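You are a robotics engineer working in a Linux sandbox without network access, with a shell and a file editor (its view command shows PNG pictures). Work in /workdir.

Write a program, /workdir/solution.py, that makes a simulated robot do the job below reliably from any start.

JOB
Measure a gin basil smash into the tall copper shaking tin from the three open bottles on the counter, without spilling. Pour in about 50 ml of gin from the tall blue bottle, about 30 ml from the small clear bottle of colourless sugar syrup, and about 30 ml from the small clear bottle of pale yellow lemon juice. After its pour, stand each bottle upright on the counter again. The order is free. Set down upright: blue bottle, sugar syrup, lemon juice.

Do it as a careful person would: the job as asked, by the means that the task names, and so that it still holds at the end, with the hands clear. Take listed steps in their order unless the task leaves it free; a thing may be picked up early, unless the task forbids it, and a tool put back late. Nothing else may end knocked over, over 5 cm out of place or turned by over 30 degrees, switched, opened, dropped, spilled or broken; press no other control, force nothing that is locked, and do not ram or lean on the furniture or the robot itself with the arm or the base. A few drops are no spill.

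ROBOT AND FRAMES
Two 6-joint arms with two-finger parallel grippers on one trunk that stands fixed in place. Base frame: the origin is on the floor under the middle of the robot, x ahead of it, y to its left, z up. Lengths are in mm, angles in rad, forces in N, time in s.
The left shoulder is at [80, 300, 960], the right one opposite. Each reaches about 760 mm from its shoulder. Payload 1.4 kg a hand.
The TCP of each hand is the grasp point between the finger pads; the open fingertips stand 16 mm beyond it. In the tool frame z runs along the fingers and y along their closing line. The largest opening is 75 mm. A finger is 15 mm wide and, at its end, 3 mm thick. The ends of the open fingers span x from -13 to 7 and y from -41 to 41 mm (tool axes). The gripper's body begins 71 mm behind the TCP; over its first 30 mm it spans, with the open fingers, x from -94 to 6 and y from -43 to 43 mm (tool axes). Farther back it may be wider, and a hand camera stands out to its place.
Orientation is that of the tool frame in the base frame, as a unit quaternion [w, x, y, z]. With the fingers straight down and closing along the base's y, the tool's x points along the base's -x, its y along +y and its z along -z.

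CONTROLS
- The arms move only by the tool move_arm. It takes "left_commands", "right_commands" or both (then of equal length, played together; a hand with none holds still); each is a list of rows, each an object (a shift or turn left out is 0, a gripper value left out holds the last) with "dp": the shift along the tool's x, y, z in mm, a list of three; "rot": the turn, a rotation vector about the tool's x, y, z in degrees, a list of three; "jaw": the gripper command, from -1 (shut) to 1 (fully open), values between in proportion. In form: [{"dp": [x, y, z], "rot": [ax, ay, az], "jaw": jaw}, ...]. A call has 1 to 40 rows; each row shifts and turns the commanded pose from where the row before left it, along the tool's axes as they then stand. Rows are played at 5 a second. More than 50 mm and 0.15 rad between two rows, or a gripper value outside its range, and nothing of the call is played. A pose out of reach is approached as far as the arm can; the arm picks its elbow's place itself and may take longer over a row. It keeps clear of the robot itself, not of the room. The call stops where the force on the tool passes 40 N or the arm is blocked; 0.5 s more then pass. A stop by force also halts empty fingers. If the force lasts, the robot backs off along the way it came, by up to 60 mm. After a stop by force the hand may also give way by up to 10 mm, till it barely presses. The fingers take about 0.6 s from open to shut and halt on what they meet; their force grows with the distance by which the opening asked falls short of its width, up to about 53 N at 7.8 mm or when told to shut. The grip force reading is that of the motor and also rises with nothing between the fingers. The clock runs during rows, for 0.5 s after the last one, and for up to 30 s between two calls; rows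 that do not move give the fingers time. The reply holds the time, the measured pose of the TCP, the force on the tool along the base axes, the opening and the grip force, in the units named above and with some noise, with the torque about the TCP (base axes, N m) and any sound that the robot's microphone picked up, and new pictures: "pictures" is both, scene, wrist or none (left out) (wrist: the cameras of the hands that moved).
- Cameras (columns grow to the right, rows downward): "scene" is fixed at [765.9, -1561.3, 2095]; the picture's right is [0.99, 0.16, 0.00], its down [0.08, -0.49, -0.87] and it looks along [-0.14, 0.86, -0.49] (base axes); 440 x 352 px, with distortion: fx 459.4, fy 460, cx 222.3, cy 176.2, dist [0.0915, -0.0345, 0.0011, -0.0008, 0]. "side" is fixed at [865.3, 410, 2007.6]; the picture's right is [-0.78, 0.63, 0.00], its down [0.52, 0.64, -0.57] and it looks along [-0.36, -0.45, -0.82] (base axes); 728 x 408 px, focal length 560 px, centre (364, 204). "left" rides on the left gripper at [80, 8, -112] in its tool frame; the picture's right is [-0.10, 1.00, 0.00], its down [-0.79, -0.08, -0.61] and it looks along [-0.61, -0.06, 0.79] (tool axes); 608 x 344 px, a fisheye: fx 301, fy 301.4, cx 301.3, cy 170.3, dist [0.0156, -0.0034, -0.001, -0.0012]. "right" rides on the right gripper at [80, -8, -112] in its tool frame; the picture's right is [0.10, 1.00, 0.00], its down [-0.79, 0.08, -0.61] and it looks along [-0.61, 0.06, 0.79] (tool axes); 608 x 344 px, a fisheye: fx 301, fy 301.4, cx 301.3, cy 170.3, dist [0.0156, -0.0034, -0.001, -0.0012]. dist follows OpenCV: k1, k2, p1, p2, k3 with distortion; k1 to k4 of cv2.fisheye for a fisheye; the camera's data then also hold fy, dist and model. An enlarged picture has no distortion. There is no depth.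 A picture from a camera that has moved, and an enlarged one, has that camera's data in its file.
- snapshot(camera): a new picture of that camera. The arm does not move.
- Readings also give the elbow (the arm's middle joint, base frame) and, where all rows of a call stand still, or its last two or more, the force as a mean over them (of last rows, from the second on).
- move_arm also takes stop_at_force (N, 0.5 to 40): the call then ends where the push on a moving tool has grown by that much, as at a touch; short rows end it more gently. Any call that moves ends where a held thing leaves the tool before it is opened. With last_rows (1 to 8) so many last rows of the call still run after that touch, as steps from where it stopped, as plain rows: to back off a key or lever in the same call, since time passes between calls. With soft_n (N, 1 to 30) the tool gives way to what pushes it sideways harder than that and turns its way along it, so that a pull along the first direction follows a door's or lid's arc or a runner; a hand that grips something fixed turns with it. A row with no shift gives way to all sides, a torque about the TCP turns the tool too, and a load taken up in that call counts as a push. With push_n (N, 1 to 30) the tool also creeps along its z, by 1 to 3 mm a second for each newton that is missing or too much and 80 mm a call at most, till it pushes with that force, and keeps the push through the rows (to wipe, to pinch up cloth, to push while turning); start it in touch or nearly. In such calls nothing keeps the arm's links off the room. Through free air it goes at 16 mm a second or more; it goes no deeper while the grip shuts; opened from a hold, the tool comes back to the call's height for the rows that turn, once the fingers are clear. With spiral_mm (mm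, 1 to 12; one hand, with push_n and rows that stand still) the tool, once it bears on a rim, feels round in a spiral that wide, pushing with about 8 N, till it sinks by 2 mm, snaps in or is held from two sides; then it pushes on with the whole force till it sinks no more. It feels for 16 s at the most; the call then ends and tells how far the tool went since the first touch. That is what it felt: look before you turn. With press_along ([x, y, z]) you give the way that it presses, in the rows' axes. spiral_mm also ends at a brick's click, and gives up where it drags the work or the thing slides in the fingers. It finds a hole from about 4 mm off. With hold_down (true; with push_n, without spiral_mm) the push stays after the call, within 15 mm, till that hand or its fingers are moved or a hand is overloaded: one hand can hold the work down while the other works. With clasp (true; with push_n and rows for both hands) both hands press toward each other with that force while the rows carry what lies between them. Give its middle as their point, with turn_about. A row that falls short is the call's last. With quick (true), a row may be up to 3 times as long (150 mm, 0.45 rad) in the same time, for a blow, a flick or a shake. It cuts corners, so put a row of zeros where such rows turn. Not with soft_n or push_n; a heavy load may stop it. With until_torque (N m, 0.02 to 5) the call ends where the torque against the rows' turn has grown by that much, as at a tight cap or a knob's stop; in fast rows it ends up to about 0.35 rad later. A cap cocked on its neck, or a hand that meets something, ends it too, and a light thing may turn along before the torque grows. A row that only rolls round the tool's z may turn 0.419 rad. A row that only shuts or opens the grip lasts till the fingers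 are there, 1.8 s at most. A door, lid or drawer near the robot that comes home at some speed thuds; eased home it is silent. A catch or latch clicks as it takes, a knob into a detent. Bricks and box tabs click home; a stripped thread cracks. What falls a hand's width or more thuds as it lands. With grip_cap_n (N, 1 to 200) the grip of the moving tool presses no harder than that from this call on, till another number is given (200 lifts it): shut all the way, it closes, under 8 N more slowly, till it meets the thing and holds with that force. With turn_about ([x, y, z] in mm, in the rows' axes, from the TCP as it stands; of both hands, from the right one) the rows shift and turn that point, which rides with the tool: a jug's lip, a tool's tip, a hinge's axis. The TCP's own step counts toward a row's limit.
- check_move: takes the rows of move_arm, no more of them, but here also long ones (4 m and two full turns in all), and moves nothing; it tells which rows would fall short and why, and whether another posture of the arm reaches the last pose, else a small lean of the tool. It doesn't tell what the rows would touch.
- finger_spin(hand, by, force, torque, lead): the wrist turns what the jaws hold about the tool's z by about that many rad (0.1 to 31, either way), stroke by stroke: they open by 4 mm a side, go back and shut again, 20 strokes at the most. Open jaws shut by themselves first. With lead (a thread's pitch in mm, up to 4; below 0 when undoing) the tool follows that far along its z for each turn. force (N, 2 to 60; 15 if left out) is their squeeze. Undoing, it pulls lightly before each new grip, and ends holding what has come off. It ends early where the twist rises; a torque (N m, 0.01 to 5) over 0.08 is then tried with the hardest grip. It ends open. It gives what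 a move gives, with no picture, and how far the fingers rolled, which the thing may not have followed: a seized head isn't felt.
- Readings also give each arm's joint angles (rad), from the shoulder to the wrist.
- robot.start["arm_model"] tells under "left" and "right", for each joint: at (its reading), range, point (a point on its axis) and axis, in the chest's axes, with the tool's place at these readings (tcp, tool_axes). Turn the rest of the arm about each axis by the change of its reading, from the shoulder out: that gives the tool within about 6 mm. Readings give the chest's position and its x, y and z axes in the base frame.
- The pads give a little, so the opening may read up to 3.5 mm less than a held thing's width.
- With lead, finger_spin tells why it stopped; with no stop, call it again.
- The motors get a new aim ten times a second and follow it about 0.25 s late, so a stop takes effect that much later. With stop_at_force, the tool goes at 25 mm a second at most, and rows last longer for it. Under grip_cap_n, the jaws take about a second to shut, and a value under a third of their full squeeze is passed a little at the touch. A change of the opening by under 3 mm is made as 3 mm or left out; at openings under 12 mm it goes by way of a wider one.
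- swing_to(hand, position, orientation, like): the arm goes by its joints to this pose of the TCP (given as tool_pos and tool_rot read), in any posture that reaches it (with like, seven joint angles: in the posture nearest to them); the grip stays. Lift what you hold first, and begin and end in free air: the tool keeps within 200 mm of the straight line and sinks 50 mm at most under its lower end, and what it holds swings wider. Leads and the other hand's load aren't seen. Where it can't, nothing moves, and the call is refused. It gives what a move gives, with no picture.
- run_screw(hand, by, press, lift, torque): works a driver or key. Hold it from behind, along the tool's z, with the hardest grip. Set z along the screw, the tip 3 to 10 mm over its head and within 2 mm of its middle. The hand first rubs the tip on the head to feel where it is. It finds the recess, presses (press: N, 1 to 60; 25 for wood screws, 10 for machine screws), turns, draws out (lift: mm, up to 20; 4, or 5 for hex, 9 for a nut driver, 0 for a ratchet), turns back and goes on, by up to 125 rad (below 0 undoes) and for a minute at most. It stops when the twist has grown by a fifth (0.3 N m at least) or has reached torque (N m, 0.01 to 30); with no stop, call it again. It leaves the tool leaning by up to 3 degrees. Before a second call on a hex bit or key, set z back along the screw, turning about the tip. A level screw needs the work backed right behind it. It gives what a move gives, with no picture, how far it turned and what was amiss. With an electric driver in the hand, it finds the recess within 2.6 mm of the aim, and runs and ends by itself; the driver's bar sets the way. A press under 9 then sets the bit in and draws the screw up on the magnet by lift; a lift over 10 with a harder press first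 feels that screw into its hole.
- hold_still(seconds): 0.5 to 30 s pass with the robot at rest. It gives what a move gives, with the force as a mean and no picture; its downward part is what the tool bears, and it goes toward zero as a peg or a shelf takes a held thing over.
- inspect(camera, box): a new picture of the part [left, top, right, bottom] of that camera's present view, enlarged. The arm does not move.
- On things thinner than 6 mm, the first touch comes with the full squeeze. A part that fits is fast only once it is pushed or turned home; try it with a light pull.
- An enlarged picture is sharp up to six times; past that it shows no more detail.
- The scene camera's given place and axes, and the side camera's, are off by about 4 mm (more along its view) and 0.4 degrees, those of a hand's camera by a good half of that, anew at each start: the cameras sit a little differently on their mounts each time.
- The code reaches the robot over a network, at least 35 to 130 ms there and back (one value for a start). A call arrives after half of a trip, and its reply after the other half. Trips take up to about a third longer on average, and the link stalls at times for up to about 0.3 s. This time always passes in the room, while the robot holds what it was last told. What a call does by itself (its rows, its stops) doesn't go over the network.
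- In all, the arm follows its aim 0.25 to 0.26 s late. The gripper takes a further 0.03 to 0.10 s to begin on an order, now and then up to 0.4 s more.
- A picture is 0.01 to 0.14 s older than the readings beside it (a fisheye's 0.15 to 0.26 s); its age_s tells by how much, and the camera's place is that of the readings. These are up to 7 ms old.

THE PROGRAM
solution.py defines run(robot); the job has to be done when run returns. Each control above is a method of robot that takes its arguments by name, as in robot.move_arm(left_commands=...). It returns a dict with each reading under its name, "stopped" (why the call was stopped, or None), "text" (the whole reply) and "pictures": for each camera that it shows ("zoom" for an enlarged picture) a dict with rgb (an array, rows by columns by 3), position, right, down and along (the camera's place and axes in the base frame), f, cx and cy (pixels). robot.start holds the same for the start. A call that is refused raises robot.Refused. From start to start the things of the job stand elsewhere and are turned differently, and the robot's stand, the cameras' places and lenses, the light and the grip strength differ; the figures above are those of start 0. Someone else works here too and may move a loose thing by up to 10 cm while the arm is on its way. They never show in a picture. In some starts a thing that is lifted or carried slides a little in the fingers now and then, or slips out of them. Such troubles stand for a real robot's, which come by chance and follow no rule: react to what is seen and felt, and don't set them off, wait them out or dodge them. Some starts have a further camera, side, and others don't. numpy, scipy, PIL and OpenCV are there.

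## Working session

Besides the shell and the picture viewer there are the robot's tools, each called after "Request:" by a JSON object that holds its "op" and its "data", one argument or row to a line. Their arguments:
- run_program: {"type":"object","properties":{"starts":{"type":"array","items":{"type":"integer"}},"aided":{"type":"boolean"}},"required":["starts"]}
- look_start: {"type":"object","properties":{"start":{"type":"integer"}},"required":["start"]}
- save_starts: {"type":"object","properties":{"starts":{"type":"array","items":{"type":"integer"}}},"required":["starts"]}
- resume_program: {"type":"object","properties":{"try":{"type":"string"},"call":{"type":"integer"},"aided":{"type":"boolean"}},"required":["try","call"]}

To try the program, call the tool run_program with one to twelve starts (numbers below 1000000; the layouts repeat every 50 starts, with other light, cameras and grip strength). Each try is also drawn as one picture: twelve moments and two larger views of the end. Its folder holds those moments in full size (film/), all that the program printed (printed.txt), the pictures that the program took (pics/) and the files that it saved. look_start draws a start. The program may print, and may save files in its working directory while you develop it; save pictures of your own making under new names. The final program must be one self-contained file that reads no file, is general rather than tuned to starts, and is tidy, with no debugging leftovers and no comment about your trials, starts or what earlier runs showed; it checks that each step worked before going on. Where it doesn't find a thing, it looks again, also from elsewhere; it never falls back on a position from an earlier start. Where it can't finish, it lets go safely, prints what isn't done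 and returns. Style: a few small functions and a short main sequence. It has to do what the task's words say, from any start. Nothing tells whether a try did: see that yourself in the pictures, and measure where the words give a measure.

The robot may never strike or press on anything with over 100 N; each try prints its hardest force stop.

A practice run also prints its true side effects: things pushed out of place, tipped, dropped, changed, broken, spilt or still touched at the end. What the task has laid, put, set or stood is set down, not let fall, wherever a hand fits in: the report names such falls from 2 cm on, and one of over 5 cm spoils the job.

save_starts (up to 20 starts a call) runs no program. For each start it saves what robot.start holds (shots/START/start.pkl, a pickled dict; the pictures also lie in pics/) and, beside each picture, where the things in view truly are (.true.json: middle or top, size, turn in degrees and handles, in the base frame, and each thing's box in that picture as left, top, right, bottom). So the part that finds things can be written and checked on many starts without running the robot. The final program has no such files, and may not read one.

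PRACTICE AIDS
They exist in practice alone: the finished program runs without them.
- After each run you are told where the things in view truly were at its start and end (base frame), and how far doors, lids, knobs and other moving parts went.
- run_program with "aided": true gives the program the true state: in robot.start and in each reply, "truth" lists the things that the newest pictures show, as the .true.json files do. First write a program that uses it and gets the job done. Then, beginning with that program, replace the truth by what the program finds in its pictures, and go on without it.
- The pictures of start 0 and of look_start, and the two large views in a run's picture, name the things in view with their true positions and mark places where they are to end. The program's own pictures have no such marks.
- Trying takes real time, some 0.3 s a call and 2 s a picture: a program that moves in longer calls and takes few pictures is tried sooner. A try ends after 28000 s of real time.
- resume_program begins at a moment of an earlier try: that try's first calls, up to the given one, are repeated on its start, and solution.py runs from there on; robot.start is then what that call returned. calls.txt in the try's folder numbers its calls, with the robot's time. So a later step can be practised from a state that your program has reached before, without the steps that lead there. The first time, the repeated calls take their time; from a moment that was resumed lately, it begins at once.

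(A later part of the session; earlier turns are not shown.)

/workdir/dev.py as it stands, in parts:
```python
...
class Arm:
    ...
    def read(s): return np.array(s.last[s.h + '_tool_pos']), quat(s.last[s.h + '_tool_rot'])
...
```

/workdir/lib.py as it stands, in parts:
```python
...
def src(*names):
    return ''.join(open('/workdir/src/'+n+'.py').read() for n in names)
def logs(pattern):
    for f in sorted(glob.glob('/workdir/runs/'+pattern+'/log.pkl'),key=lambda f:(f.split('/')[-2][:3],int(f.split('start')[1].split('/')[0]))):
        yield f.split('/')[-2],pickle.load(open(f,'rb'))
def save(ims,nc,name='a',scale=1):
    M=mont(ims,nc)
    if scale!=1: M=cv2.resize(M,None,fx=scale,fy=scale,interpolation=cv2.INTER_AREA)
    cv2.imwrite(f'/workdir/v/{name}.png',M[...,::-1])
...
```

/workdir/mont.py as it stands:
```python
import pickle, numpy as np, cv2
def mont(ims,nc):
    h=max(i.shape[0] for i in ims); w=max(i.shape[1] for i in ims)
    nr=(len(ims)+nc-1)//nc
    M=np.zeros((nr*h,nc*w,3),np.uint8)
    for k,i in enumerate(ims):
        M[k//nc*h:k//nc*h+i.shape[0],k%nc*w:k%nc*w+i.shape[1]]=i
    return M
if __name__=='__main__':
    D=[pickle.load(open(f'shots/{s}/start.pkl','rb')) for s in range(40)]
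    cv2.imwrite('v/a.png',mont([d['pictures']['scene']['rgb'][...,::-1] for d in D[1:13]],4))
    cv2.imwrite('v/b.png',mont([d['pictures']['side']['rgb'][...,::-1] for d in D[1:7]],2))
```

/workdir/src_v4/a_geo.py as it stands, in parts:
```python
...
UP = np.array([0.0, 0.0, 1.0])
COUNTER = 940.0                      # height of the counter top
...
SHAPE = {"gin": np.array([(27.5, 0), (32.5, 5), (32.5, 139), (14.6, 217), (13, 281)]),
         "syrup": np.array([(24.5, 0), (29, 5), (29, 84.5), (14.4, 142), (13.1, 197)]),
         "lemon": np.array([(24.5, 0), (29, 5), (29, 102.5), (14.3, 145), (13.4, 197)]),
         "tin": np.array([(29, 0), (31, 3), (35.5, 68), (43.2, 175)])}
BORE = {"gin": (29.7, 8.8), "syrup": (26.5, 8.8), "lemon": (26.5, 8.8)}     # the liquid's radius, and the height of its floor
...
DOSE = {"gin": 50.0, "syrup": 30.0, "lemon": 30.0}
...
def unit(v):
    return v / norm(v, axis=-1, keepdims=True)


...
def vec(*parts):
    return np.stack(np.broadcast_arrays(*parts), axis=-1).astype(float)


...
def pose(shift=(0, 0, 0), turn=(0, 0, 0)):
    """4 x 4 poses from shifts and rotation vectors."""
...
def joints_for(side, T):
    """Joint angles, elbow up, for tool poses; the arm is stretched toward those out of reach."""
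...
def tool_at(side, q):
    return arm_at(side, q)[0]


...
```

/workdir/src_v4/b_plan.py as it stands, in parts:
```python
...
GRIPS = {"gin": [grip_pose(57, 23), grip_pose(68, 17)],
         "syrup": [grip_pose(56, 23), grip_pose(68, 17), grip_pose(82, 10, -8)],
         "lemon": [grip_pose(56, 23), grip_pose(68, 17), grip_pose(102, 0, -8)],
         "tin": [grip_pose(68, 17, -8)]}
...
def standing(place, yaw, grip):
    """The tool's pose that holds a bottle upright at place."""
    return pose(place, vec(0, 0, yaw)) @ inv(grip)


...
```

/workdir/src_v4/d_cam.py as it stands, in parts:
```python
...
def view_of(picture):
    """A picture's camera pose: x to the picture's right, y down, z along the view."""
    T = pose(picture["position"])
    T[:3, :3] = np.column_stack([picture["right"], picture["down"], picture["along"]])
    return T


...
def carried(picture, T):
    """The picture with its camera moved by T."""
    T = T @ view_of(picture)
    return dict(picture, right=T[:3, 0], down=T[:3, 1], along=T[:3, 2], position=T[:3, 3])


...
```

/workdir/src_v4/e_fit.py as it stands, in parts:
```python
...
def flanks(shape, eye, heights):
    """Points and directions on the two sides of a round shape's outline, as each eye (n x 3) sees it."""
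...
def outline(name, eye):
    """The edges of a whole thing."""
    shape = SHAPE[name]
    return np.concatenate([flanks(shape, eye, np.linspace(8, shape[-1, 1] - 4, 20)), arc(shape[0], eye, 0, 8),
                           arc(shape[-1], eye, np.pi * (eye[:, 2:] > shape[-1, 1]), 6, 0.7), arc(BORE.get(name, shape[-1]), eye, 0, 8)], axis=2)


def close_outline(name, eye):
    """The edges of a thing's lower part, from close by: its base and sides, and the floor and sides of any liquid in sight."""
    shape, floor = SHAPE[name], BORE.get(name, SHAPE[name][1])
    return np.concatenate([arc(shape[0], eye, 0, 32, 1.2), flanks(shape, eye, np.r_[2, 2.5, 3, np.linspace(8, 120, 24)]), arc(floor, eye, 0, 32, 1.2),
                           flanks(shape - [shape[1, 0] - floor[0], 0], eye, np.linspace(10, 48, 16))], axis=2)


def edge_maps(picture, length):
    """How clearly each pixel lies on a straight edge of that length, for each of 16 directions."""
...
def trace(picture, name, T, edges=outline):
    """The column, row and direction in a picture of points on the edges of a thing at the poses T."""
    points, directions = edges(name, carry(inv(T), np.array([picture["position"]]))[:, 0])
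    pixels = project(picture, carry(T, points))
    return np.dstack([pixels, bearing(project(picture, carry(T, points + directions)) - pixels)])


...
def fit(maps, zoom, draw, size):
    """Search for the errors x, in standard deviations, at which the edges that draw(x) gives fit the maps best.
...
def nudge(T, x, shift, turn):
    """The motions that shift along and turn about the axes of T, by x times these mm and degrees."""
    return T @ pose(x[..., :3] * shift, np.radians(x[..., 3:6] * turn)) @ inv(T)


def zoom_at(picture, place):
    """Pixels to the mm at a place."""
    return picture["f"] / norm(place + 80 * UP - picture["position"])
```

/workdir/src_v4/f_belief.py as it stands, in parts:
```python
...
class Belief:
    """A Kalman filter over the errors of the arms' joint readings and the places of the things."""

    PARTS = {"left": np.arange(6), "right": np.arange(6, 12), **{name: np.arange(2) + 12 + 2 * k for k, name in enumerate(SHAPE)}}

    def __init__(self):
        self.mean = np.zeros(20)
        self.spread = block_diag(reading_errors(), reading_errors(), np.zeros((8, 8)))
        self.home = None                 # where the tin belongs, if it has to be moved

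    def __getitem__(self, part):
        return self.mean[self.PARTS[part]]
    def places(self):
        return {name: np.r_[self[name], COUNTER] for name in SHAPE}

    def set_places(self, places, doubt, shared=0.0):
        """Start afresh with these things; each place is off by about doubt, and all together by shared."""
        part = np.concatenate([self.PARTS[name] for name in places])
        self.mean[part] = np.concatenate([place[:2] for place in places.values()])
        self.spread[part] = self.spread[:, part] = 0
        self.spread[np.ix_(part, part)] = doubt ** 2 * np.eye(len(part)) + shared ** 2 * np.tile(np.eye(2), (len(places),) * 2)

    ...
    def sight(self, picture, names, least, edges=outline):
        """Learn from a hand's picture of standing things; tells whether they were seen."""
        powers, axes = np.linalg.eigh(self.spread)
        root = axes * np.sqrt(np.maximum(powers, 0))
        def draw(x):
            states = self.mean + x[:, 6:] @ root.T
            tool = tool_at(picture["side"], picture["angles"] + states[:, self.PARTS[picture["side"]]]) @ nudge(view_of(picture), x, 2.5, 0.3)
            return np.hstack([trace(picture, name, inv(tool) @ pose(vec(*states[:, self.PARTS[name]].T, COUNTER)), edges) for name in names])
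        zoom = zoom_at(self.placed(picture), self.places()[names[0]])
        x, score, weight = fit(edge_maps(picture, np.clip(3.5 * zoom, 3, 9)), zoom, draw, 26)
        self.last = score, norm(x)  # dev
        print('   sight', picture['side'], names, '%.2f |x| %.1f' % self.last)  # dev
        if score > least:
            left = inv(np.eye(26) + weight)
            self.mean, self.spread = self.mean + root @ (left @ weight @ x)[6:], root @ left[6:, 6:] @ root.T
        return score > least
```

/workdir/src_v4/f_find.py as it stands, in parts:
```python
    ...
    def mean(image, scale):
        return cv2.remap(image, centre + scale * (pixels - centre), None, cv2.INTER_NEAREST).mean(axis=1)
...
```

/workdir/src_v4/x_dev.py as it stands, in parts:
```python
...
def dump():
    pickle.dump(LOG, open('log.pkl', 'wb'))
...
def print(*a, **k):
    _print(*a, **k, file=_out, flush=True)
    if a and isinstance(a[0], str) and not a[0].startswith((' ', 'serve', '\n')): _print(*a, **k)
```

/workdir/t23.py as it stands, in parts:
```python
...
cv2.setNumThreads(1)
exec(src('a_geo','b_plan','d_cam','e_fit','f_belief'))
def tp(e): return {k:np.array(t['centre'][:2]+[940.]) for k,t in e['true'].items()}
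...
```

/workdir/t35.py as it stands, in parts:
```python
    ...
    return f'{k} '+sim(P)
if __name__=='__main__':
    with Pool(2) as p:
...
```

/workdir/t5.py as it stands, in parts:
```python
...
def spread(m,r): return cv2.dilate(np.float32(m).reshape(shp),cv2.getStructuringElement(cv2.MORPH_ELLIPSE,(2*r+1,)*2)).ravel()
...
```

View /workdir/v/a.png

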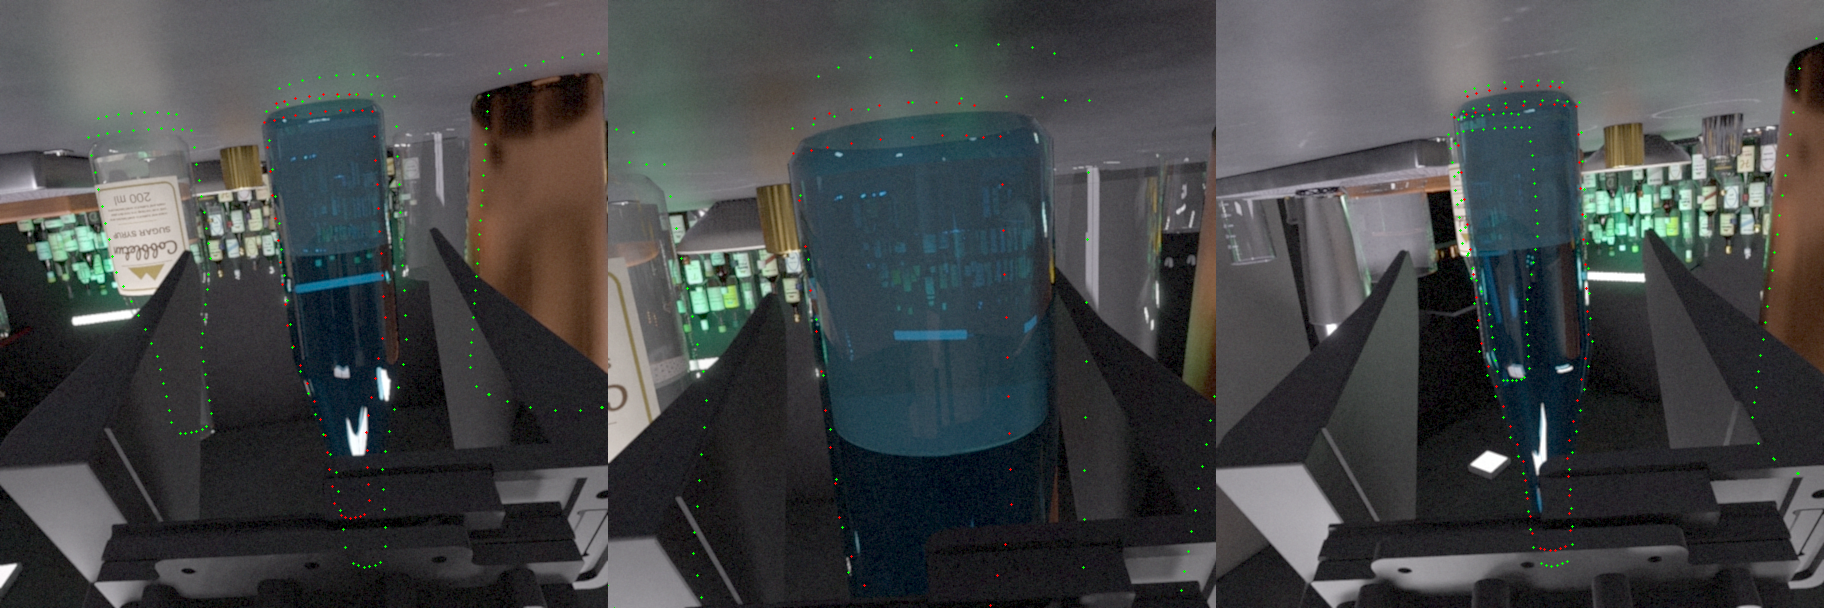

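```bash
cd /workdir; python - <<'E'
from lib import *
import json
d='runs/051_start60/'
ims=[cv2.imread(d+'pics/045_zoom.png')[...,::-1],cv2.imread(d+'film/02_80s.png')[...,::-1],cv2.imread(d+'film/01_26s.png')[...,::-1]]
import os
z=sorted(f for f in os.listdir(d+'pics') if f.endswith('zoom.png')); print(z[:16])
ims.insert(1,cv2.imread(d+'pics/'+z[10])[...,::-1])
save([(255*(cv2.resize(i,(600,600*i.shape[0]//i.shape[1]))/255.)**.6).astype(np.uint8) for i in ims],2)
print(open(d+'pics/045_zoom.json').read())
E
grep -n "sight\|errors" runs/051_start60/dev.txt | head -40
```

```text
['023_zoom.png', '024_zoom.png', '028_zoom.png', '035_zoom.png', '045_zoom.png', '056_zoom.png', '078_zoom.png', '079_zoom.png', '083_zoom.png', '090_zoom.png', '096_zoom.png', '101_zoom.png', '104_zoom.png', '108_zoom.png', '111_zoom.png', '112_zoom.png']
{"position": [448.7, -59.3, 997.7], "right": [-0.0791, 0.9868, 0.1408], "down": [-0.1825, -0.1532, 0.9712], "along": [0.98, 0.0511, 0.1923], "f": 455.6, "cx": 330.9, "cy": 305.5, "age_s": 0.228}
11:   sight left ['gin', 'tin', 'lemon', 'syrup'] 0.32 |x| 2.9
12:   sight left ['gin', 'tin', 'lemon', 'syrup'] 0.28 |x| 3.0
13:   sight right ['gin', 'tin', 'lemon', 'syrup'] 0.31 |x| 1.6
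14:   sight right ['gin', 'tin', 'lemon', 'syrup'] 0.30 |x| 1.7
15:  errors {'gin': array([ 7. , -9.6]), 'syrup': array([  0.8, -11.9]), 'lemon': array([  9., -11.]), 'tin': array([  6.2, -11.6])} [ 0.2 -3.2  2.3 -3.9  2.4  2.9 -1.2 -1.4  0.8 -1.8 -1.5 -0. ]
17:   sight left ['gin'] 0.40 |x| 3.8
19:   sight left ['gin'] 0.31 |x| 2.5
30:   sight left ['gin'] 0.43 |x| 2.4
42:   sight left ['gin', 'tin', 'lemon', 'syrup'] 0.32 |x| 2.4
43:   sight left ['gin', 'tin', 'lemon', 'syrup'] 0.24 |x| 2.1
44:   sight right ['gin', 'tin', 'lemon', 'syrup'] 0.31 |x| 2.4
45:   sight right ['gin', 'tin', 'lemon', 'syrup'] 0.30 |x| 1.6
46:  errors {'gin': array([  3.9, -14.3]), 'syrup': array([ 10.1, -11.1]), 'lemon': array([ 10.1, -16.1]), 'tin': array([  6.7, -15.9])} [-0.2 -2.7  3.2 -5.1  2.7  3.1 -1.5 -1.3  1.  -2.  -1.6  0.1]
48:   sight right ['gin'] 0.40 |x| 0.9
50:   sight right ['gin'] 0.44 |x| 1.5
92:   sight right ['gin'] 0.42 |x| 1.2
95:   sight left ['lemon'] 0.47 |x| 0.9
97:   sight left ['lemon'] 0.45 |x| 1.2
133:   sight left ['lemon'] 0.53 |x| 1.0
136:   sight right ['syrup'] 0.65 |x| 1.6
138:   sight right ['syrup'] 0.47 |x| 1.0
146:   sight right ['syrup'] 0.66 |x| 2.6
148:   sight right ['syrup'] 0.48 |x| 1.1
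188:   sight right ['syrup'] 0.54 |x| 1.6
```

View /workdir/v/a.png

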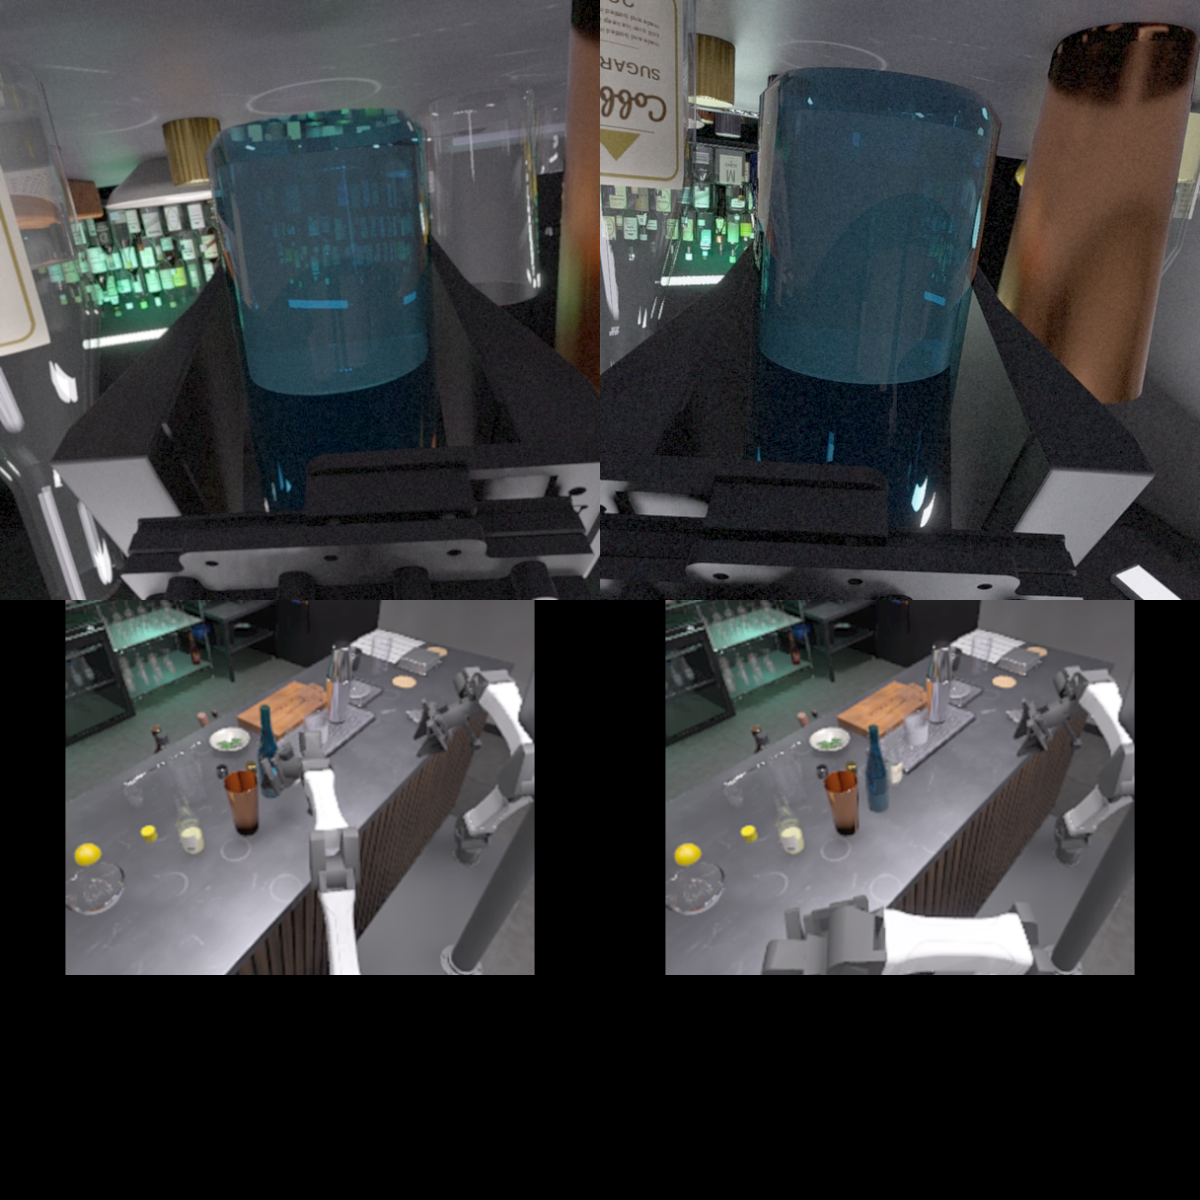

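```bash
cd /workdir; cat > t41.py <<'E'
import re,sys,glob,numpy as np
rows=[]
for f in sorted(sum([glob.glob('/workdir/runs/'+p+'/dev.txt') for p in sys.argv[1:]],[])):
    L=open(f).read().split('\n')
    for i,l in enumerate(L):
        if l.startswith('serve'):
            b=L[i+1:i+10]; lk=[x for x in b if x.startswith('  look')][:2]; s=[x for x in b if x.startswith('   sight')][:2]; li=[x for x in b if x.startswith('  lifted')]
            if len(lk)<2 or not li: continue
            A=lambda x,k:np.array(re.findall(r'\[(.*?)\]',x)[k].split(),float)
            w=l.split(); g=A(li[0],0)
            rows.append((f.split('/')[-2],w[1],w[2],float(w[-1]),np.hypot(*A(lk[0],0)),np.hypot(*A(lk[0],1)),np.hypot(*A(lk[1],0)),np.hypot(*A(lk[1],1)),*[float(x.split()[k]) for x in s for k in(-3,-1)],g[0],g[2]-float(w[4])))
R=np.array([r[4:] for r in rows]); print(len(R))
np.set_printoptions(precision=2,suppress=True,linewidth=200)
print('shift1 err1 shift2 err2 sc1 x1 sc2 x2 gx dz'); print(np.percentile(R,[0,1,5,50,95,99,100],axis=0))
for r in rows:
    if r[4]>15 or r[6]>7 or r[9]>2.8 or r[11]>2.3 or r[10]<0.33 or r[-1]<-6: print(*r[:4],np.array(r[4:]))
E
python t41.py '04[3-9]*' '05*'
```

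```text
213
shift1 err1 shift2 err2 sc1 x1 sc2 x2 gx dz
[[  0.42   0.32   0.     0.4    0.28   0.2    0.31   0.3  -11.7  -11.2 ]
 [  0.59   0.45   0.15   0.7    0.36   0.4    0.35   0.4   -6.06  -6.76]
 [  1.16   1.83   0.39   1.84   0.4    0.6    0.38   0.5   -4.54  -4.4 ]
 [  4.69   5.8    1.71   6.08   0.5    1.5    0.46   1.2    2.6    0.1 ]
 [ 22.65  23.17   6.71  22.18   0.62   3.1    0.57   2.5    5.04   7.84]
 [ 27.23  26.59   9.19  28.39   0.65   4.19   0.6    3.2    6.89  82.58]
 [ 37.79  44.7   12.32  51.3    0.7    4.8    0.62   3.5    8.    91.8 ]]
043_start21 gin left -0.7 [ 4.44  2.05  7.51  5.48  0.4   1.6   0.39  1.9   0.1  -2.8 ]
043_start21 syrup left -0.2 [ 1.    5.91  2.81  8.46  0.36  1.3   0.38  0.9   0.5  -7.4 ]
043_start23 gin right 0.81 [10.87  9.9   3.    7.71  0.51  3.    0.56  1.2  -2.6  -2.  ]
043_start24 syrup right 0.32 [24.34 16.88  3.92 16.95  0.39  4.3   0.42  1.4   2.1   1.9 ]
045_start24 syrup right 0.33 [20.03 15.82  3.13 17.72  0.28  2.7   0.42  3.5   1.9  -1.1 ]
045_start24 syrup right 0.34 [17.53 17.16  2.34 19.39  0.51  4.8   0.43  1.4  -2.    2.8 ]
045_start24 syrup right 0.35 [18.82 18.46  2.42 20.72  0.5   3.4   0.37  0.9  -2.    5.  ]
045_start30 gin right 0.52 [15.88 17.61  8.01  9.76  0.45  1.7   0.56  2.4  -3.2  -1.6 ]
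045_start31 gin right 0.36 [23.3  24.11 10.8  14.1   0.44  3.1   0.57  3.   -1.5  -3.5 ]
045_start35 lemon left 0.39 [5.6  4.03 2.8  6.61 0.59 1.8  0.39 2.5  1.3  0.3 ]
045_start36 gin left -0.55 [17.33 18.72  7.5  11.2   0.43  2.    0.54  1.9  -3.8  -4.5 ]
045_start36 gin left -0.56 [12.28 20.48 12.32  8.25  0.41  1.6   0.57  3.3  -4.3  -1.6 ]
047_start24 gin right 0.78 [31.03 27.26  7.83 22.58  0.43  4.1   0.51  2.1  -6.1   2.1 ]
047_start24 syrup right 0.34 [19.02 21.18  1.92 22.96  0.54  4.2   0.43  1.3   3.1   0.6 ]
047_start24 syrup right 0.34 [21.38 24.41  1.58 25.92  0.55  3.1   0.42  0.7   0.2   2.  ]
047_start24 syrup right 0.34 [22.48 25.13  1.9  27.02  0.53  2.6   0.41  1.    1.4   4.2 ]
047_start24 syrup right 0.36 [22.32 25.12  2.28 27.3   0.53  2.5   0.4   0.5   0.8   3.3 ]
047_start24 syrup right 0.36 [25.55 25.93  2.62 28.41  0.53  2.7   0.39  0.6   1.1   4.7 ]
047_start24 syrup right 0.37 [24.59 26.45  1.99 28.32  0.53  2.7   0.41  0.8   1.8   4.7 ]
047_start24 syrup right 0.37 [24.32 26.61  1.9  28.4   0.52  2.5   0.41  0.8   4.1   5.2 ]
047_start38 gin left -0.8 [ 7.24 15.44  5.19 11.69  0.4   2.1   0.56  3.2  -4.4  -1.2 ]
047_start38 lemon right 0.44 [ 6.67 17.67  1.1  16.57  0.56  3.1   0.48  3.2   2.8  -6.8 ]
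047_start53 syrup right 0.15 [11.13  1.92  7.21  9.21  0.5   1.3   0.41  1.8   7.3  -4.6 ]
047_start55 gin right 0.69 [ 4.02  7.04  1.97  8.    0.48  1.2   0.6   2.8  -5.5  -5.3 ]
047_start55 lemon left -0.14 [4.66 5.17 0.36 4.98 0.48 2.2  0.45 2.5  3.8  1.  ]
047_start56 syrup right 0.14 [12.22  3.67  4.03  2.47  0.47  3.    0.41  2.8   8.    7.4 ]
050_start24 gin right 0.78 [27.46 25.09  6.62 26.43  0.46  3.9   0.49  2.1  -3.6   8.5 ]
050_start24 syrup right 0.34 [24.47 25.7   5.33 21.91  0.4   3.9   0.43  2.8   0.8  -1.  ]
050_start24 syrup right 0.37 [ 2.47 22.55  1.86 23.69  0.48  3.8   0.41  1.7   0.2   2.6 ]
050_start50 syrup left -0.83 [12.68  5.25  1.02  6.15  0.56  1.5   0.44  2.6   5.5   2.  ]
050_start50 lemon left -0.26 [ 9.1   3.04  2.36  5.26  0.48  2.9   0.43  1.9   3.5  -0.7 ]
051_start60 gin left 0.07 [ 37.79  44.7    7.76  51.3    0.4    3.8    0.31   2.5   -1.6  -11.2 ]
051_start60 syrup right 0.57 [23.73 12.54  1.7  13.28  0.66  2.6   0.48  1.1   1.8   0.  ]
051_start63 lemon left -0.27 [ 5.84 11.86  2.58 14.02  0.49  1.7   0.44  2.    3.   -6.5 ]
051_start65 syrup right -0.15 [22.91  3.11  0.61  2.92  0.44  2.    0.37  0.9   1.2   2.1 ]
051_start66 gin right 0.52 [12.71 11.23  9.35  3.61  0.49  2.4   0.59  2.   -1.9   5.2 ]
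051_start66 lemon right 0.42 [ 1.3   4.59  1.73  6.21  0.57  0.2   0.47  3.1   4.4  63.9 ]
051_start66 lemon right 0.42 [17.36  5.2   0.72  5.52  0.57  1.9   0.46  2.5   2.6  -1.  ]
051_start68 gin left -0.52 [ 8.46 11.1   7.14  5.58  0.41  2.2   0.54  2.3   0.4   2.6 ]
```

```bash
cd /workdir; python - <<'E'
def sub(f,a,b):
    s=open('/workdir/src/'+f).read(); assert s.count(a)==1,(f,a,s.count(a)); open('/workdir/src/'+f,'w').write(s.replace(a,b))
sub('f_belief.py','np.arange(2) + 12 + 2 * k','np.arange(3) + 12 + 3 * k')
sub('f_belief.py','np.zeros(20)','np.zeros(24)')
sub('f_belief.py','np.zeros((8, 8))','np.zeros((12, 12))')
sub('f_belief.py','{name: np.r_[self[name], COUNTER] for name in SHAPE}','{name: self[name] for name in SHAPE}')
sub('f_belief.py','''        """Start afresh with these things; each place is off by about doubt, and all together by shared."""''','''        """Start afresh with these things; each place is off by about doubt along x, y and z, and all together by shared."""''')
sub('f_belief.py','np.concatenate([place[:2] for place in places.values()])','np.concatenate(list(places.values()))')
sub('f_belief.py','doubt ** 2 * np.eye(len(part)) + shared ** 2 * np.tile(np.eye(2), (len(places),) * 2)','np.diag(np.tile(doubt, len(places))) ** 2 + np.tile(np.diag([shared, shared, 0]) ** 2, (len(places),) * 2)')
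sub('f_belief.py','pose(vec(*states[:, self.PARTS[name]].T, COUNTER))','pose(states[:, self.PARTS[name]])')
sub('f_belief.py','zoom, draw, 26)','zoom, draw, 30)')
sub('f_belief.py','np.eye(26)','np.eye(30)')
E
cat > t42.py <<'E'
# replay of the looks with another prior
from lib import *
import re,multiprocessing as mp
cv2.setNumThreads(1)
code=src('a_geo','b_plan','d_cam','e_fit','f_belief'); code='\n'.join(l for l in code.split('\n') if not(l.endswith('# dev') and 'print' in l)); exec(code)
def one(a):
    f,cfg=a; L=pickle.load(open(f,'rb')); n=f.split('/')[-2]
    txt=open(f.replace('log.pkl','dev.txt')).read().split('\n'); lifts=[];cur=None
    for l in txt:
        if l.startswith('serve'): cur=l.split()
        if l.startswith('  gap'): lifts.append(None)
        if l.startswith('  lifted'): lifts[-1]=(float(cur[4]),float(cur[-1]),np.array(re.findall(r'\[(.*?)\]',l)[0].split(),float))
    b=Belief(); out=[]; k=0; rng=np.random.default_rng(1)
    for i,e in enumerate(L):
        if e['tag']=='survey':
            s=rng.normal(0,4,2)
            b.set_places({m:np.r_[e['true'][m]['centre'][:2]+s+rng.normal(0,2,2),940] for m in SHAPE},[4,4,0],12)
            for p in e['pictures']: b.sight(p,list(SHAPE),.18)
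        if e['tag'] in('stand','near'):
            name=e['name']; first=e['tag']=='stand' and i+1<len(L) and L[i+1]['tag']=='near'
            side=e['pic']['side']
            if e['tag']=='stand':
                place=b[name] if first else e['place'].copy(); place[2]=940
                b.set_places({name:place},cfg[0] if first else cfg[2])
                if first and cfg[3]:
                    P=b.PARTS[side]; b.spread[np.ix_(P,P)]+=np.radians(cfg[3])**2*np.eye(6)
            else: place=b[name]; b.set_places({name:place},cfg[1])
            ok=b.sight(e['pic'],[name],.28,outline if e['tag']=='stand' else close_outline)
            if first: s1=b.last; st=(b[name],b[side])
            if e['tag']=='near':
                lf=lifts[k] if k<len(lifts) else None; k+=1
                if lf is None: continue
                g=min(GRIPS[name],key=lambda g:abs(inv(g)[2,3]-lf[0]))
                ang=joints_for(side,standing(e['found'],lf[1],g))-e['dq']
                pr=[]
                for pl,dq in (st,(b[name],b[side])):
                    pr.append((inv(pose(pl,[0,0,lf[1]]))@tool_at(side,ang+dq))[:3,3])
                out.append((n,name,side,lf[1],np.r_[pr[0]-pr[1],pr[1]-lf[2],s1,b.last,b[name][2]-940]))
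    return out
if __name__=='__main__':
    F=sum([sorted(glob.glob('/workdir/runs/'+p+'/log.pkl')) for p in sys.argv[2:]],[])
    for cfg in eval(sys.argv[1]):
        with mp.Pool() as p: rows=sum(p.map(one,[(f,cfg) for f in F],1),[])
        R=np.array([r[4] for r in rows]); ok=np.abs(R[:,5])<25
        for nm in DOSE:
            m=np.array([r[1]==nm for r in rows]); R[m,3:6]-=np.median(R[m,3:6],axis=0)
        np.set_printoptions(precision=2)
        print(cfg,len(R),'\n rms',np.sqrt((R[ok]**2).mean(0)),'\n p95',np.percentile(np.abs(R[ok]),95,axis=0),'\n max',np.abs(R[ok]).max(0),'min',R[:,[6,8]].min(0))
        for r,x in zip(rows,R):
            if abs(x[0])>8 or abs(x[3])>7 or x[5]>7 or (r[0]=='051_start60' and r[1]=='gin'): print('   ',*r[:4],x)
        sys.stdout.flush()
E
nproc; time python t42.py '[([12,12,0],[6,6,0],[8,8,0],0),([12,12,6],[6,6,3],[8,8,4],0)]' '047*' '05*'
```

```text
2
([12, 12, 0], [6, 6, 0], [8, 8, 0], 0) 138 
 rms [2.91 1.57 1.05 2.56 1.68 3.04 0.51 1.89 0.47 1.46 0.  ] 
 p95 [6.21 2.89 2.68 4.02 3.02 6.05 0.62 3.42 0.58 2.47 0.  ] 
 max [15.15  7.33  5.21 20.37  6.24 12.2   0.7   4.07  0.62  3.73  0.  ] min [0.39 0.35]
    047_start38 lemon right 0.44 [-1.85  0.51  2.78  0.65 -0.08  8.41  0.57  3.28  0.48  3.25  0.  ]
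    047_start57 gin right 0.79 [-8.72  1.56  0.89 -0.6   1.37  0.    0.45  1.33  0.52  2.06 -0.  ]
    051_start60 gin left 0.07 [-15.15   1.29   5.21  20.37  -4.77   8.36   0.4    4.02   0.35   3.73   0.  ]
    051_start60 gin right 0.39 [ 1.    0.06  0.33 -4.18 -2.69  2.68  0.4   0.93  0.44  0.59  0.  ]
    051_start63 lemon left -0.27 [ 0.37  3.25  2.65  0.46 -0.03  7.63  0.48  1.44  0.44  2.18  0.  ]
    051_start68 gin left -0.52 [-8.68  2.56  0.54 -2.94  1.07 -1.97  0.41  2.04  0.54  2.23  0.  ]
Still running in the background as job /tmp/bash_jobs.1000/4650976b5fe5 (pid 11143).
```

```bash
cat /tmp/bash_jobs.1000/4650976b5fe5/stdout /tmp/bash_jobs.1000/4650976b5fe5/stderr
```

```text
2
([12, 12, 0], [6, 6, 0], [8, 8, 0], 0) 138 
 rms [2.91 1.57 1.05 2.56 1.68 3.04 0.51 1.89 0.47 1.46 0.  ] 
 p95 [6.21 2.89 2.68 4.02 3.02 6.05 0.62 3.42 0.58 2.47 0.  ] 
 max [15.15  7.33  5.21 20.37  6.24 12.2   0.7   4.07  0.62  3.73  0.  ] min [0.39 0.35]
    047_start38 lemon right 0.44 [-1.85  0.51  2.78  0.65 -0.08  8.41  0.57  3.28  0.48  3.25  0.  ]
    047_start57 gin right 0.79 [-8.72  1.56  0.89 -0.6   1.37  0.    0.45  1.33  0.52  2.06 -0.  ]
    051_start60 gin left 0.07 [-15.15   1.29   5.21  20.37  -4.77   8.36   0.4    4.02   0.35   3.73   0.  ]
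    051_start60 gin right 0.39 [ 1.    0.06  0.33 -4.18 -2.69  2.68  0.4   0.93  0.44  0.59  0.  ]
    051_start63 lemon left -0.27 [ 0.37  3.25  2.65  0.46 -0.03  7.63  0.48  1.44  0.44  2.18  0.  ]
    051_start68 gin left -0.52 [-8.68  2.56  0.54 -2.94  1.07 -1.97  0.41  2.04  0.54  2.23  0.  ]
([12, 12, 6], [6, 6, 3], [8, 8, 4], 0) 138 
 rms [3.68 1.62 1.78 3.61 1.62 3.01 0.51 1.76 0.47 1.42 3.59] 
 p95 [6.94 2.9  3.37 4.26 3.19 5.4  0.62 3.01 0.58 2.33 7.52] 
 max [25.08  8.04  7.19 31.11  5.11 13.21  0.7   3.76  0.62  4.49 14.21] min [0.4  0.35]
    047_start57 gin right 0.79 [-9.06  1.5   1.25 -0.48  1.43  0.    0.45  1.33  0.53  2.36 -0.38]
    051_start60 gin left 0.07 [-25.08  -0.36   7.19  31.11  -3.62   4.37   0.4    3.75   0.43   4.49   7.3 ]
    051_start60 gin right 0.39 [ 0.92  0.06  1.01 -4.03 -2.64  2.63  0.4   0.69  0.44  0.52 -0.23]
    051_start63 gin right 0.1 [-13.24  -1.99   3.08  -1.66  -0.22   5.39   0.43   2.28   0.55   3.94  -2.29]
    051_start66 gin right 0.52 [-10.28  -0.86   0.61   0.    -1.21  -4.69   0.49   2.29   0.59   1.91   1.38]
    051_start68 gin left -0.52 [-8.06  2.2  -0.85 -2.14  1.09 -2.71  0.41  1.8   0.54  1.85  3.57]
    051_start68 syrup right 0.95 [ -6.58   2.6   -0.29 -16.11  -3.24 -13.21   0.59   3.55   0.5    1.37  10.54]

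real	16m40.730s
user	30m57.536s
sys	1m25.685s
```

```bash
cd /workdir; cat > t43.py <<'E'
# score against distance for stand looks: best over the other freedoms
from lib import *
from scipy.optimize import minimize
code=src('a_geo','b_plan','d_cam','e_fit'); exec(code); G=globals()
def both(name,eye):
    shape, floor = SHAPE[name], BORE.get(name, SHAPE[name][1])
    return np.concatenate([outline(name,eye),flanks(shape - [shape[1, 0] - floor[0], 0], eye, np.linspace(10, 48, 6))],axis=2)
cases=[('051_start60',1),('051_start63',1),('051_start66',1),('051_start68',1),('047_start57',1)]
ims=[]
for run,k in cases:
    L=pickle.load(open(f'runs/{run}/log.pkl','rb'))
    k=[i for i,e in enumerate(L) if e['tag']=='stand' and e['name']=='gin'][0]
    e=L[k]; p=e['pic']; name=e['name']; T=tool_at(p['side'],p['angles']+e['dq']); q=carried(p,T)
    true=np.array(e['true'][name]['centre'][:2]+[940.]); d=unit((true-q['position'])*[1,1,0]); zoom=zoom_at(q,true)
    maps=edge_maps(p,np.clip(3.5*zoom,3,9)); print(run,'found-true along',(e['found']-true)@d,'near',(L[k+1]['found']-true)@d)
    for edges in (outline,both,close_outline):
        o=[]
        for s in range(-24,50,6):
            def dr(x):
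                return trace(q,name,inv(nudge(view_of(q),x,[0,0,0],[1,0,1]))@pose(true+s*d+x[:,:1]*8*np.cross(UP,d)+x[:,1:2]*8*UP+x[:,2:3]*d),edges)
            x,sc,_=fit(maps,zoom,dr,6); o.append('%.2f'%sc)
        print('  ',edges.__name__.ljust(14),' '.join(o))
    ims.append((255*(p['rgb']/255.)**.6).astype(np.uint8))
print(' '*17,' '.join('%4d'%s for s in range(-24,50,6)))
save(ims,3)
E
time python t43.py
```

```text
051_start60 found-true along 44.02845357433456 near 49.70662284937913
   outline        0.20 0.23 0.24 0.27 0.31 0.30 0.34 0.36 0.35 0.36 0.35 0.39 0.40
   both           0.21 0.23 0.24 0.27 0.30 0.32 0.35 0.38 0.36 0.36 0.35 0.36 0.36
   close_outline  0.29 0.31 0.33 0.35 0.39 0.44 0.47 0.51 0.48 0.47 0.43 0.42 0.40
051_start63 found-true along 12.115299567327884 near 13.323317417844532
   outline        0.21 0.27 0.29 0.32 0.34 0.42 0.44 0.39 0.46 0.43 0.42 0.40 0.37
   both           0.22 0.27 0.31 0.33 0.38 0.44 0.45 0.42 0.45 0.42 0.40 0.38 0.38
   close_outline  0.33 0.36 0.44 0.46 0.49 0.56 0.61 0.58 0.54 0.52 0.48 0.47 0.40
051_start66 found-true along 1.3196374633933339 near -0.21297200612091466
   outline        0.36 0.31 0.39 0.51 0.54 0.50 0.48 0.46 0.47 0.42 0.39 0.39 0.37
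   both           0.31 0.35 0.40 0.50 0.50 0.46 0.45 0.44 0.43 0.39 0.36 0.37 0.34
   close_outline  0.39 0.44 0.48 0.54 0.56 0.51 0.47 0.43 0.44 0.40 0.40 0.41 0.39
051_start68 found-true along 8.514822634444489 near 1.6306576817837741
   outline        0.29 0.31 0.33 0.41 0.46 0.41 0.41 0.39 0.38 0.39 0.37 0.34 0.34
   both           0.28 0.32 0.36 0.41 0.45 0.40 0.40 0.41 0.37 0.39 0.35 0.33 0.32
   close_outline  0.35 0.42 0.43 0.48 0.48 0.47 0.47 0.45 0.45 0.45 0.42 0.41 0.41
047_start57 found-true along 12.360274526624474 near 5.667701662358193
   outline        0.25 0.30 0.36 0.36 0.45 0.49 0.45 0.43 0.41 0.38 0.36 0.34 0.36
   both           0.23 0.27 0.37 0.38 0.42 0.45 0.41 0.40 0.38 0.33 0.32 0.31 0.31
   close_outline  0.32 0.36 0.41 0.41 0.48 0.49 0.46 0.41 0.39 0.36 0.35 0.33 0.31
                   -24  -18  -12   -6    0    6   12   18   24   30   36   42   48
real	1m31.743s
user	2m52.501s
sys	0m2.810s
```

View /workdir/v/a.png

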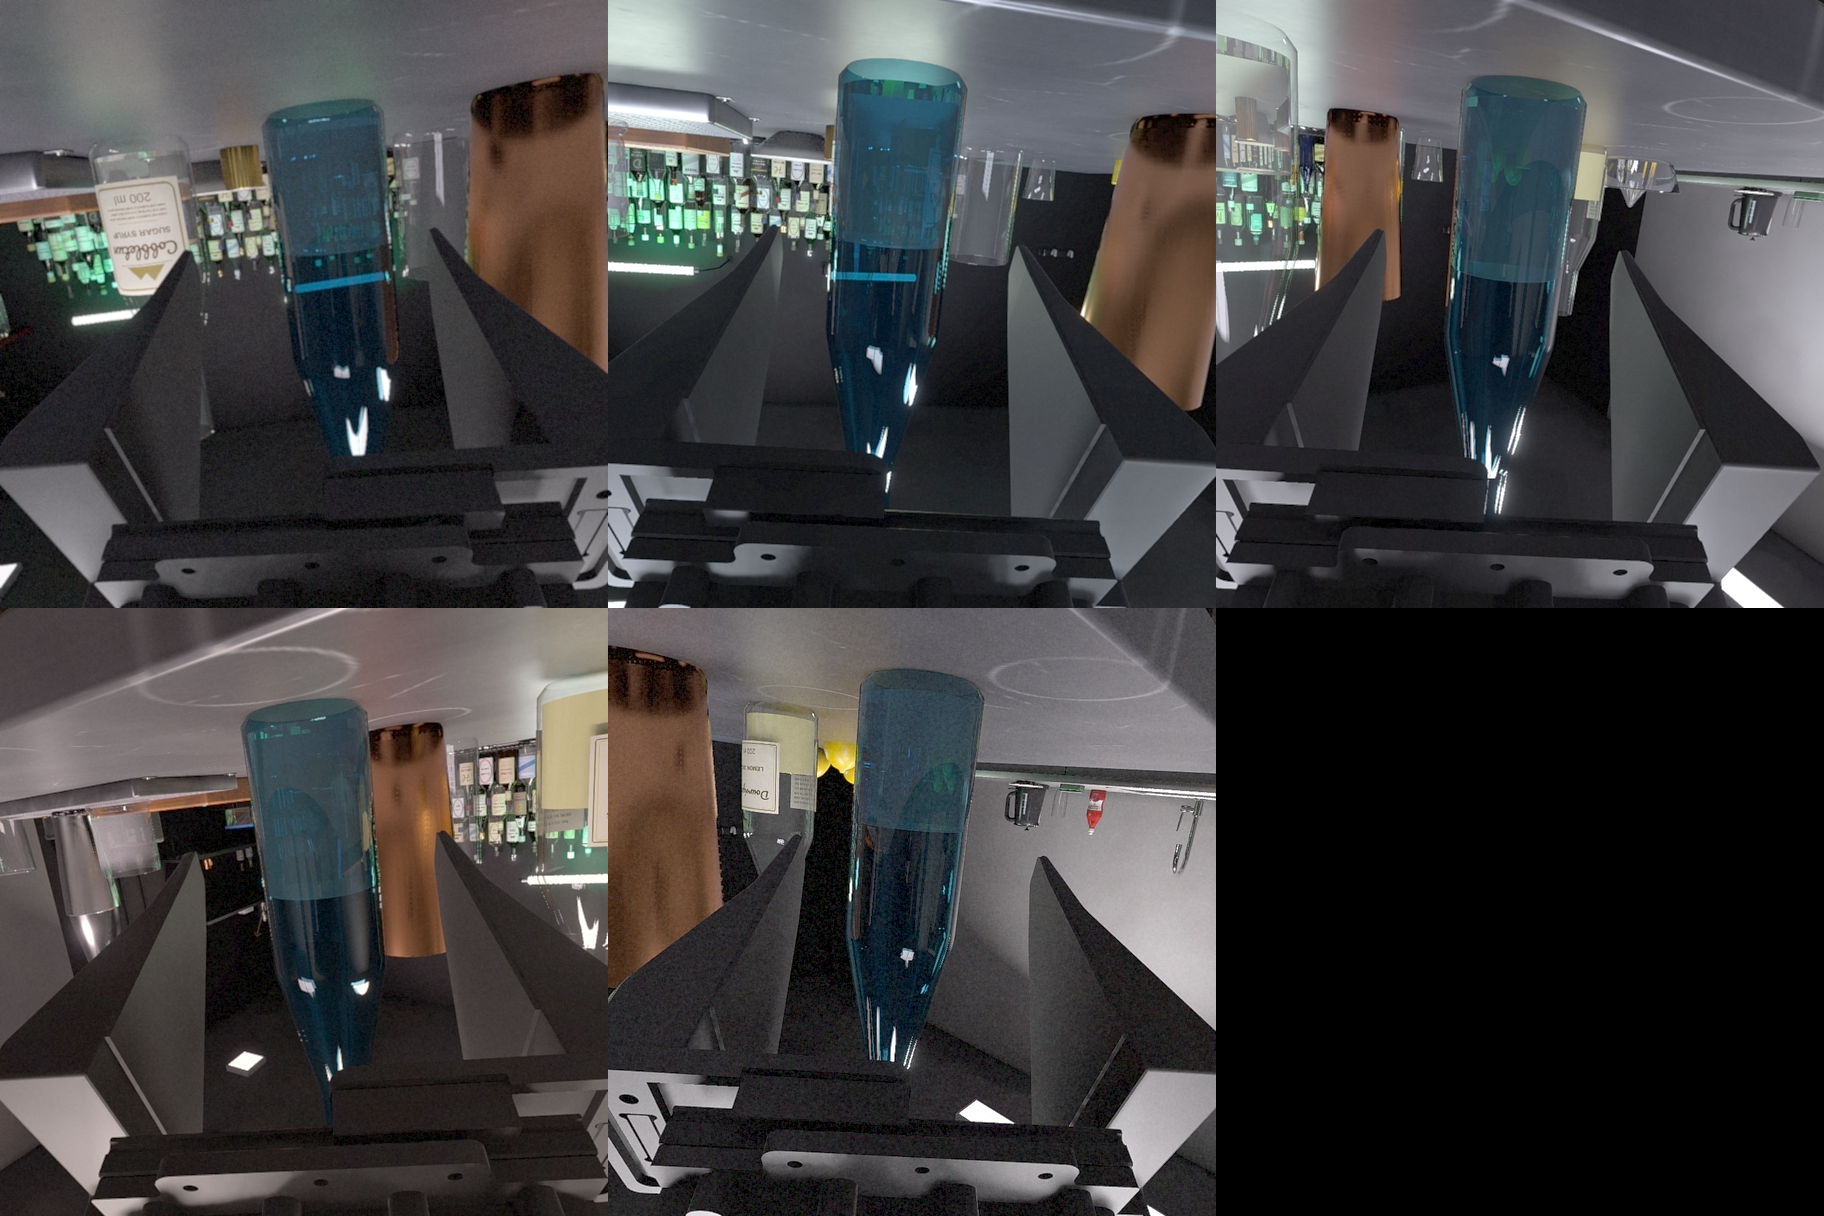

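```bash
cd /workdir; python - <<'E'
s=open('t42.py').read()
s=s.replace("ok=b.sight(e['pic'],[name],.28,outline if e['tag']=='stand' else close_outline)","ok=b.sight(e['pic'],[name],.28,globals()[cfg[4]] if e['tag']=='stand' else close_outline)")
s=s.replace("def one(a):","""def both(name,eye):
    return np.concatenate([close_outline(name,eye),flanks(SHAPE[name],eye,np.linspace(125,SHAPE[name][-1,1]-4,12))],axis=2)
def one(a):""")
s=s.replace("        sys.stdout.flush()","        sys.stdout.flush(); pickle.dump(rows,open('t42_%s_%d.pkl'%(cfg[4],cfg[0][2]),'wb'))")
open('t42.py','w').write(s)
E
export OMP_NUM_THREADS=1 OPENBLAS_NUM_THREADS=1; time python t42.py '[([12,12,0],[6,6,0],[8,8,0],0,"close_outline"),([12,12,4],[6,6,2],[8,8,3],0,"close_outline"),([12,12,4],[6,6,2],[8,8,3],0,"both")]' '047*' '05*'
```

```text
([12, 12, 0], [6, 6, 0], [8, 8, 0], 0, 'close_outline') 138 
 rms [2.81 1.54 1.06 6.71 2.08 2.9  0.46 1.78 0.47 1.54 0.  ] 
 p95 [5.82 2.97 2.65 5.76 3.34 5.87 0.57 3.35 0.58 2.49 0.  ] 
 max [10.15  7.09  4.53 58.35 13.86 10.86  0.6   4.02  0.62  3.66  0.  ] min [0.32 0.33]
    047_start38 lemon right 0.44 [-2.11 -0.7   2.76  1.18 -0.52  7.66  0.48  2.87  0.48  2.86  0.  ]
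    047_start53 syrup right 0.15 [ 8.26  1.79 -0.72 -3.91  4.15  3.5   0.36  0.49  0.41  1.87  0.  ]
    050_start0 lemon left -0.55 [ -0.22   1.13  -1.14 -10.75  -3.08 -10.86   0.42   1.94   0.43   2.03   0.  ]
    050_start24 syrup right 0.34 [-10.15   0.01   0.77 -16.77  -4.02   1.85   0.32   3.99   0.39   2.8    0.  ]
    051_start60 gin left 0.07 [-3.58 -0.4   4.53 36.82 -4.07  4.9   0.49  2.6   0.47  2.58  0.  ]
    051_start60 gin right 0.39 [ 2.67  0.37  0.16 -3.69 -2.76  2.15  0.44  0.67  0.44  0.88  0.  ]
    051_start60 syrup right 0.57 [  4.77   1.08   0.21 -58.35 -13.86   0.05   0.38   3.62   0.33   2.23  -0.  ]
    051_start61 syrup right 0.8 [-8.41 -1.05  0.71 -0.76 -0.01  0.3   0.42  1.64  0.45  1.93  0.  ]
    051_start63 lemon left -0.27 [-0.05  2.93  2.74  0.38 -0.03  7.49  0.44  1.6   0.43  2.14  0.  ]
    051_start68 syrup right 0.95 [  2.83   4.44   1.83 -13.94  -2.35  -4.73   0.5    4.02   0.5    3.66   0.  ]
    051_start69 syrup right 0.62 [ 0.19 -1.81  1.42 -8.63  1.41  2.49  0.43  1.11  0.46  1.66  0.  ]
Still running in the background as job /tmp/bash_jobs.1000/31098ec7fd58 (pid 11358).
```

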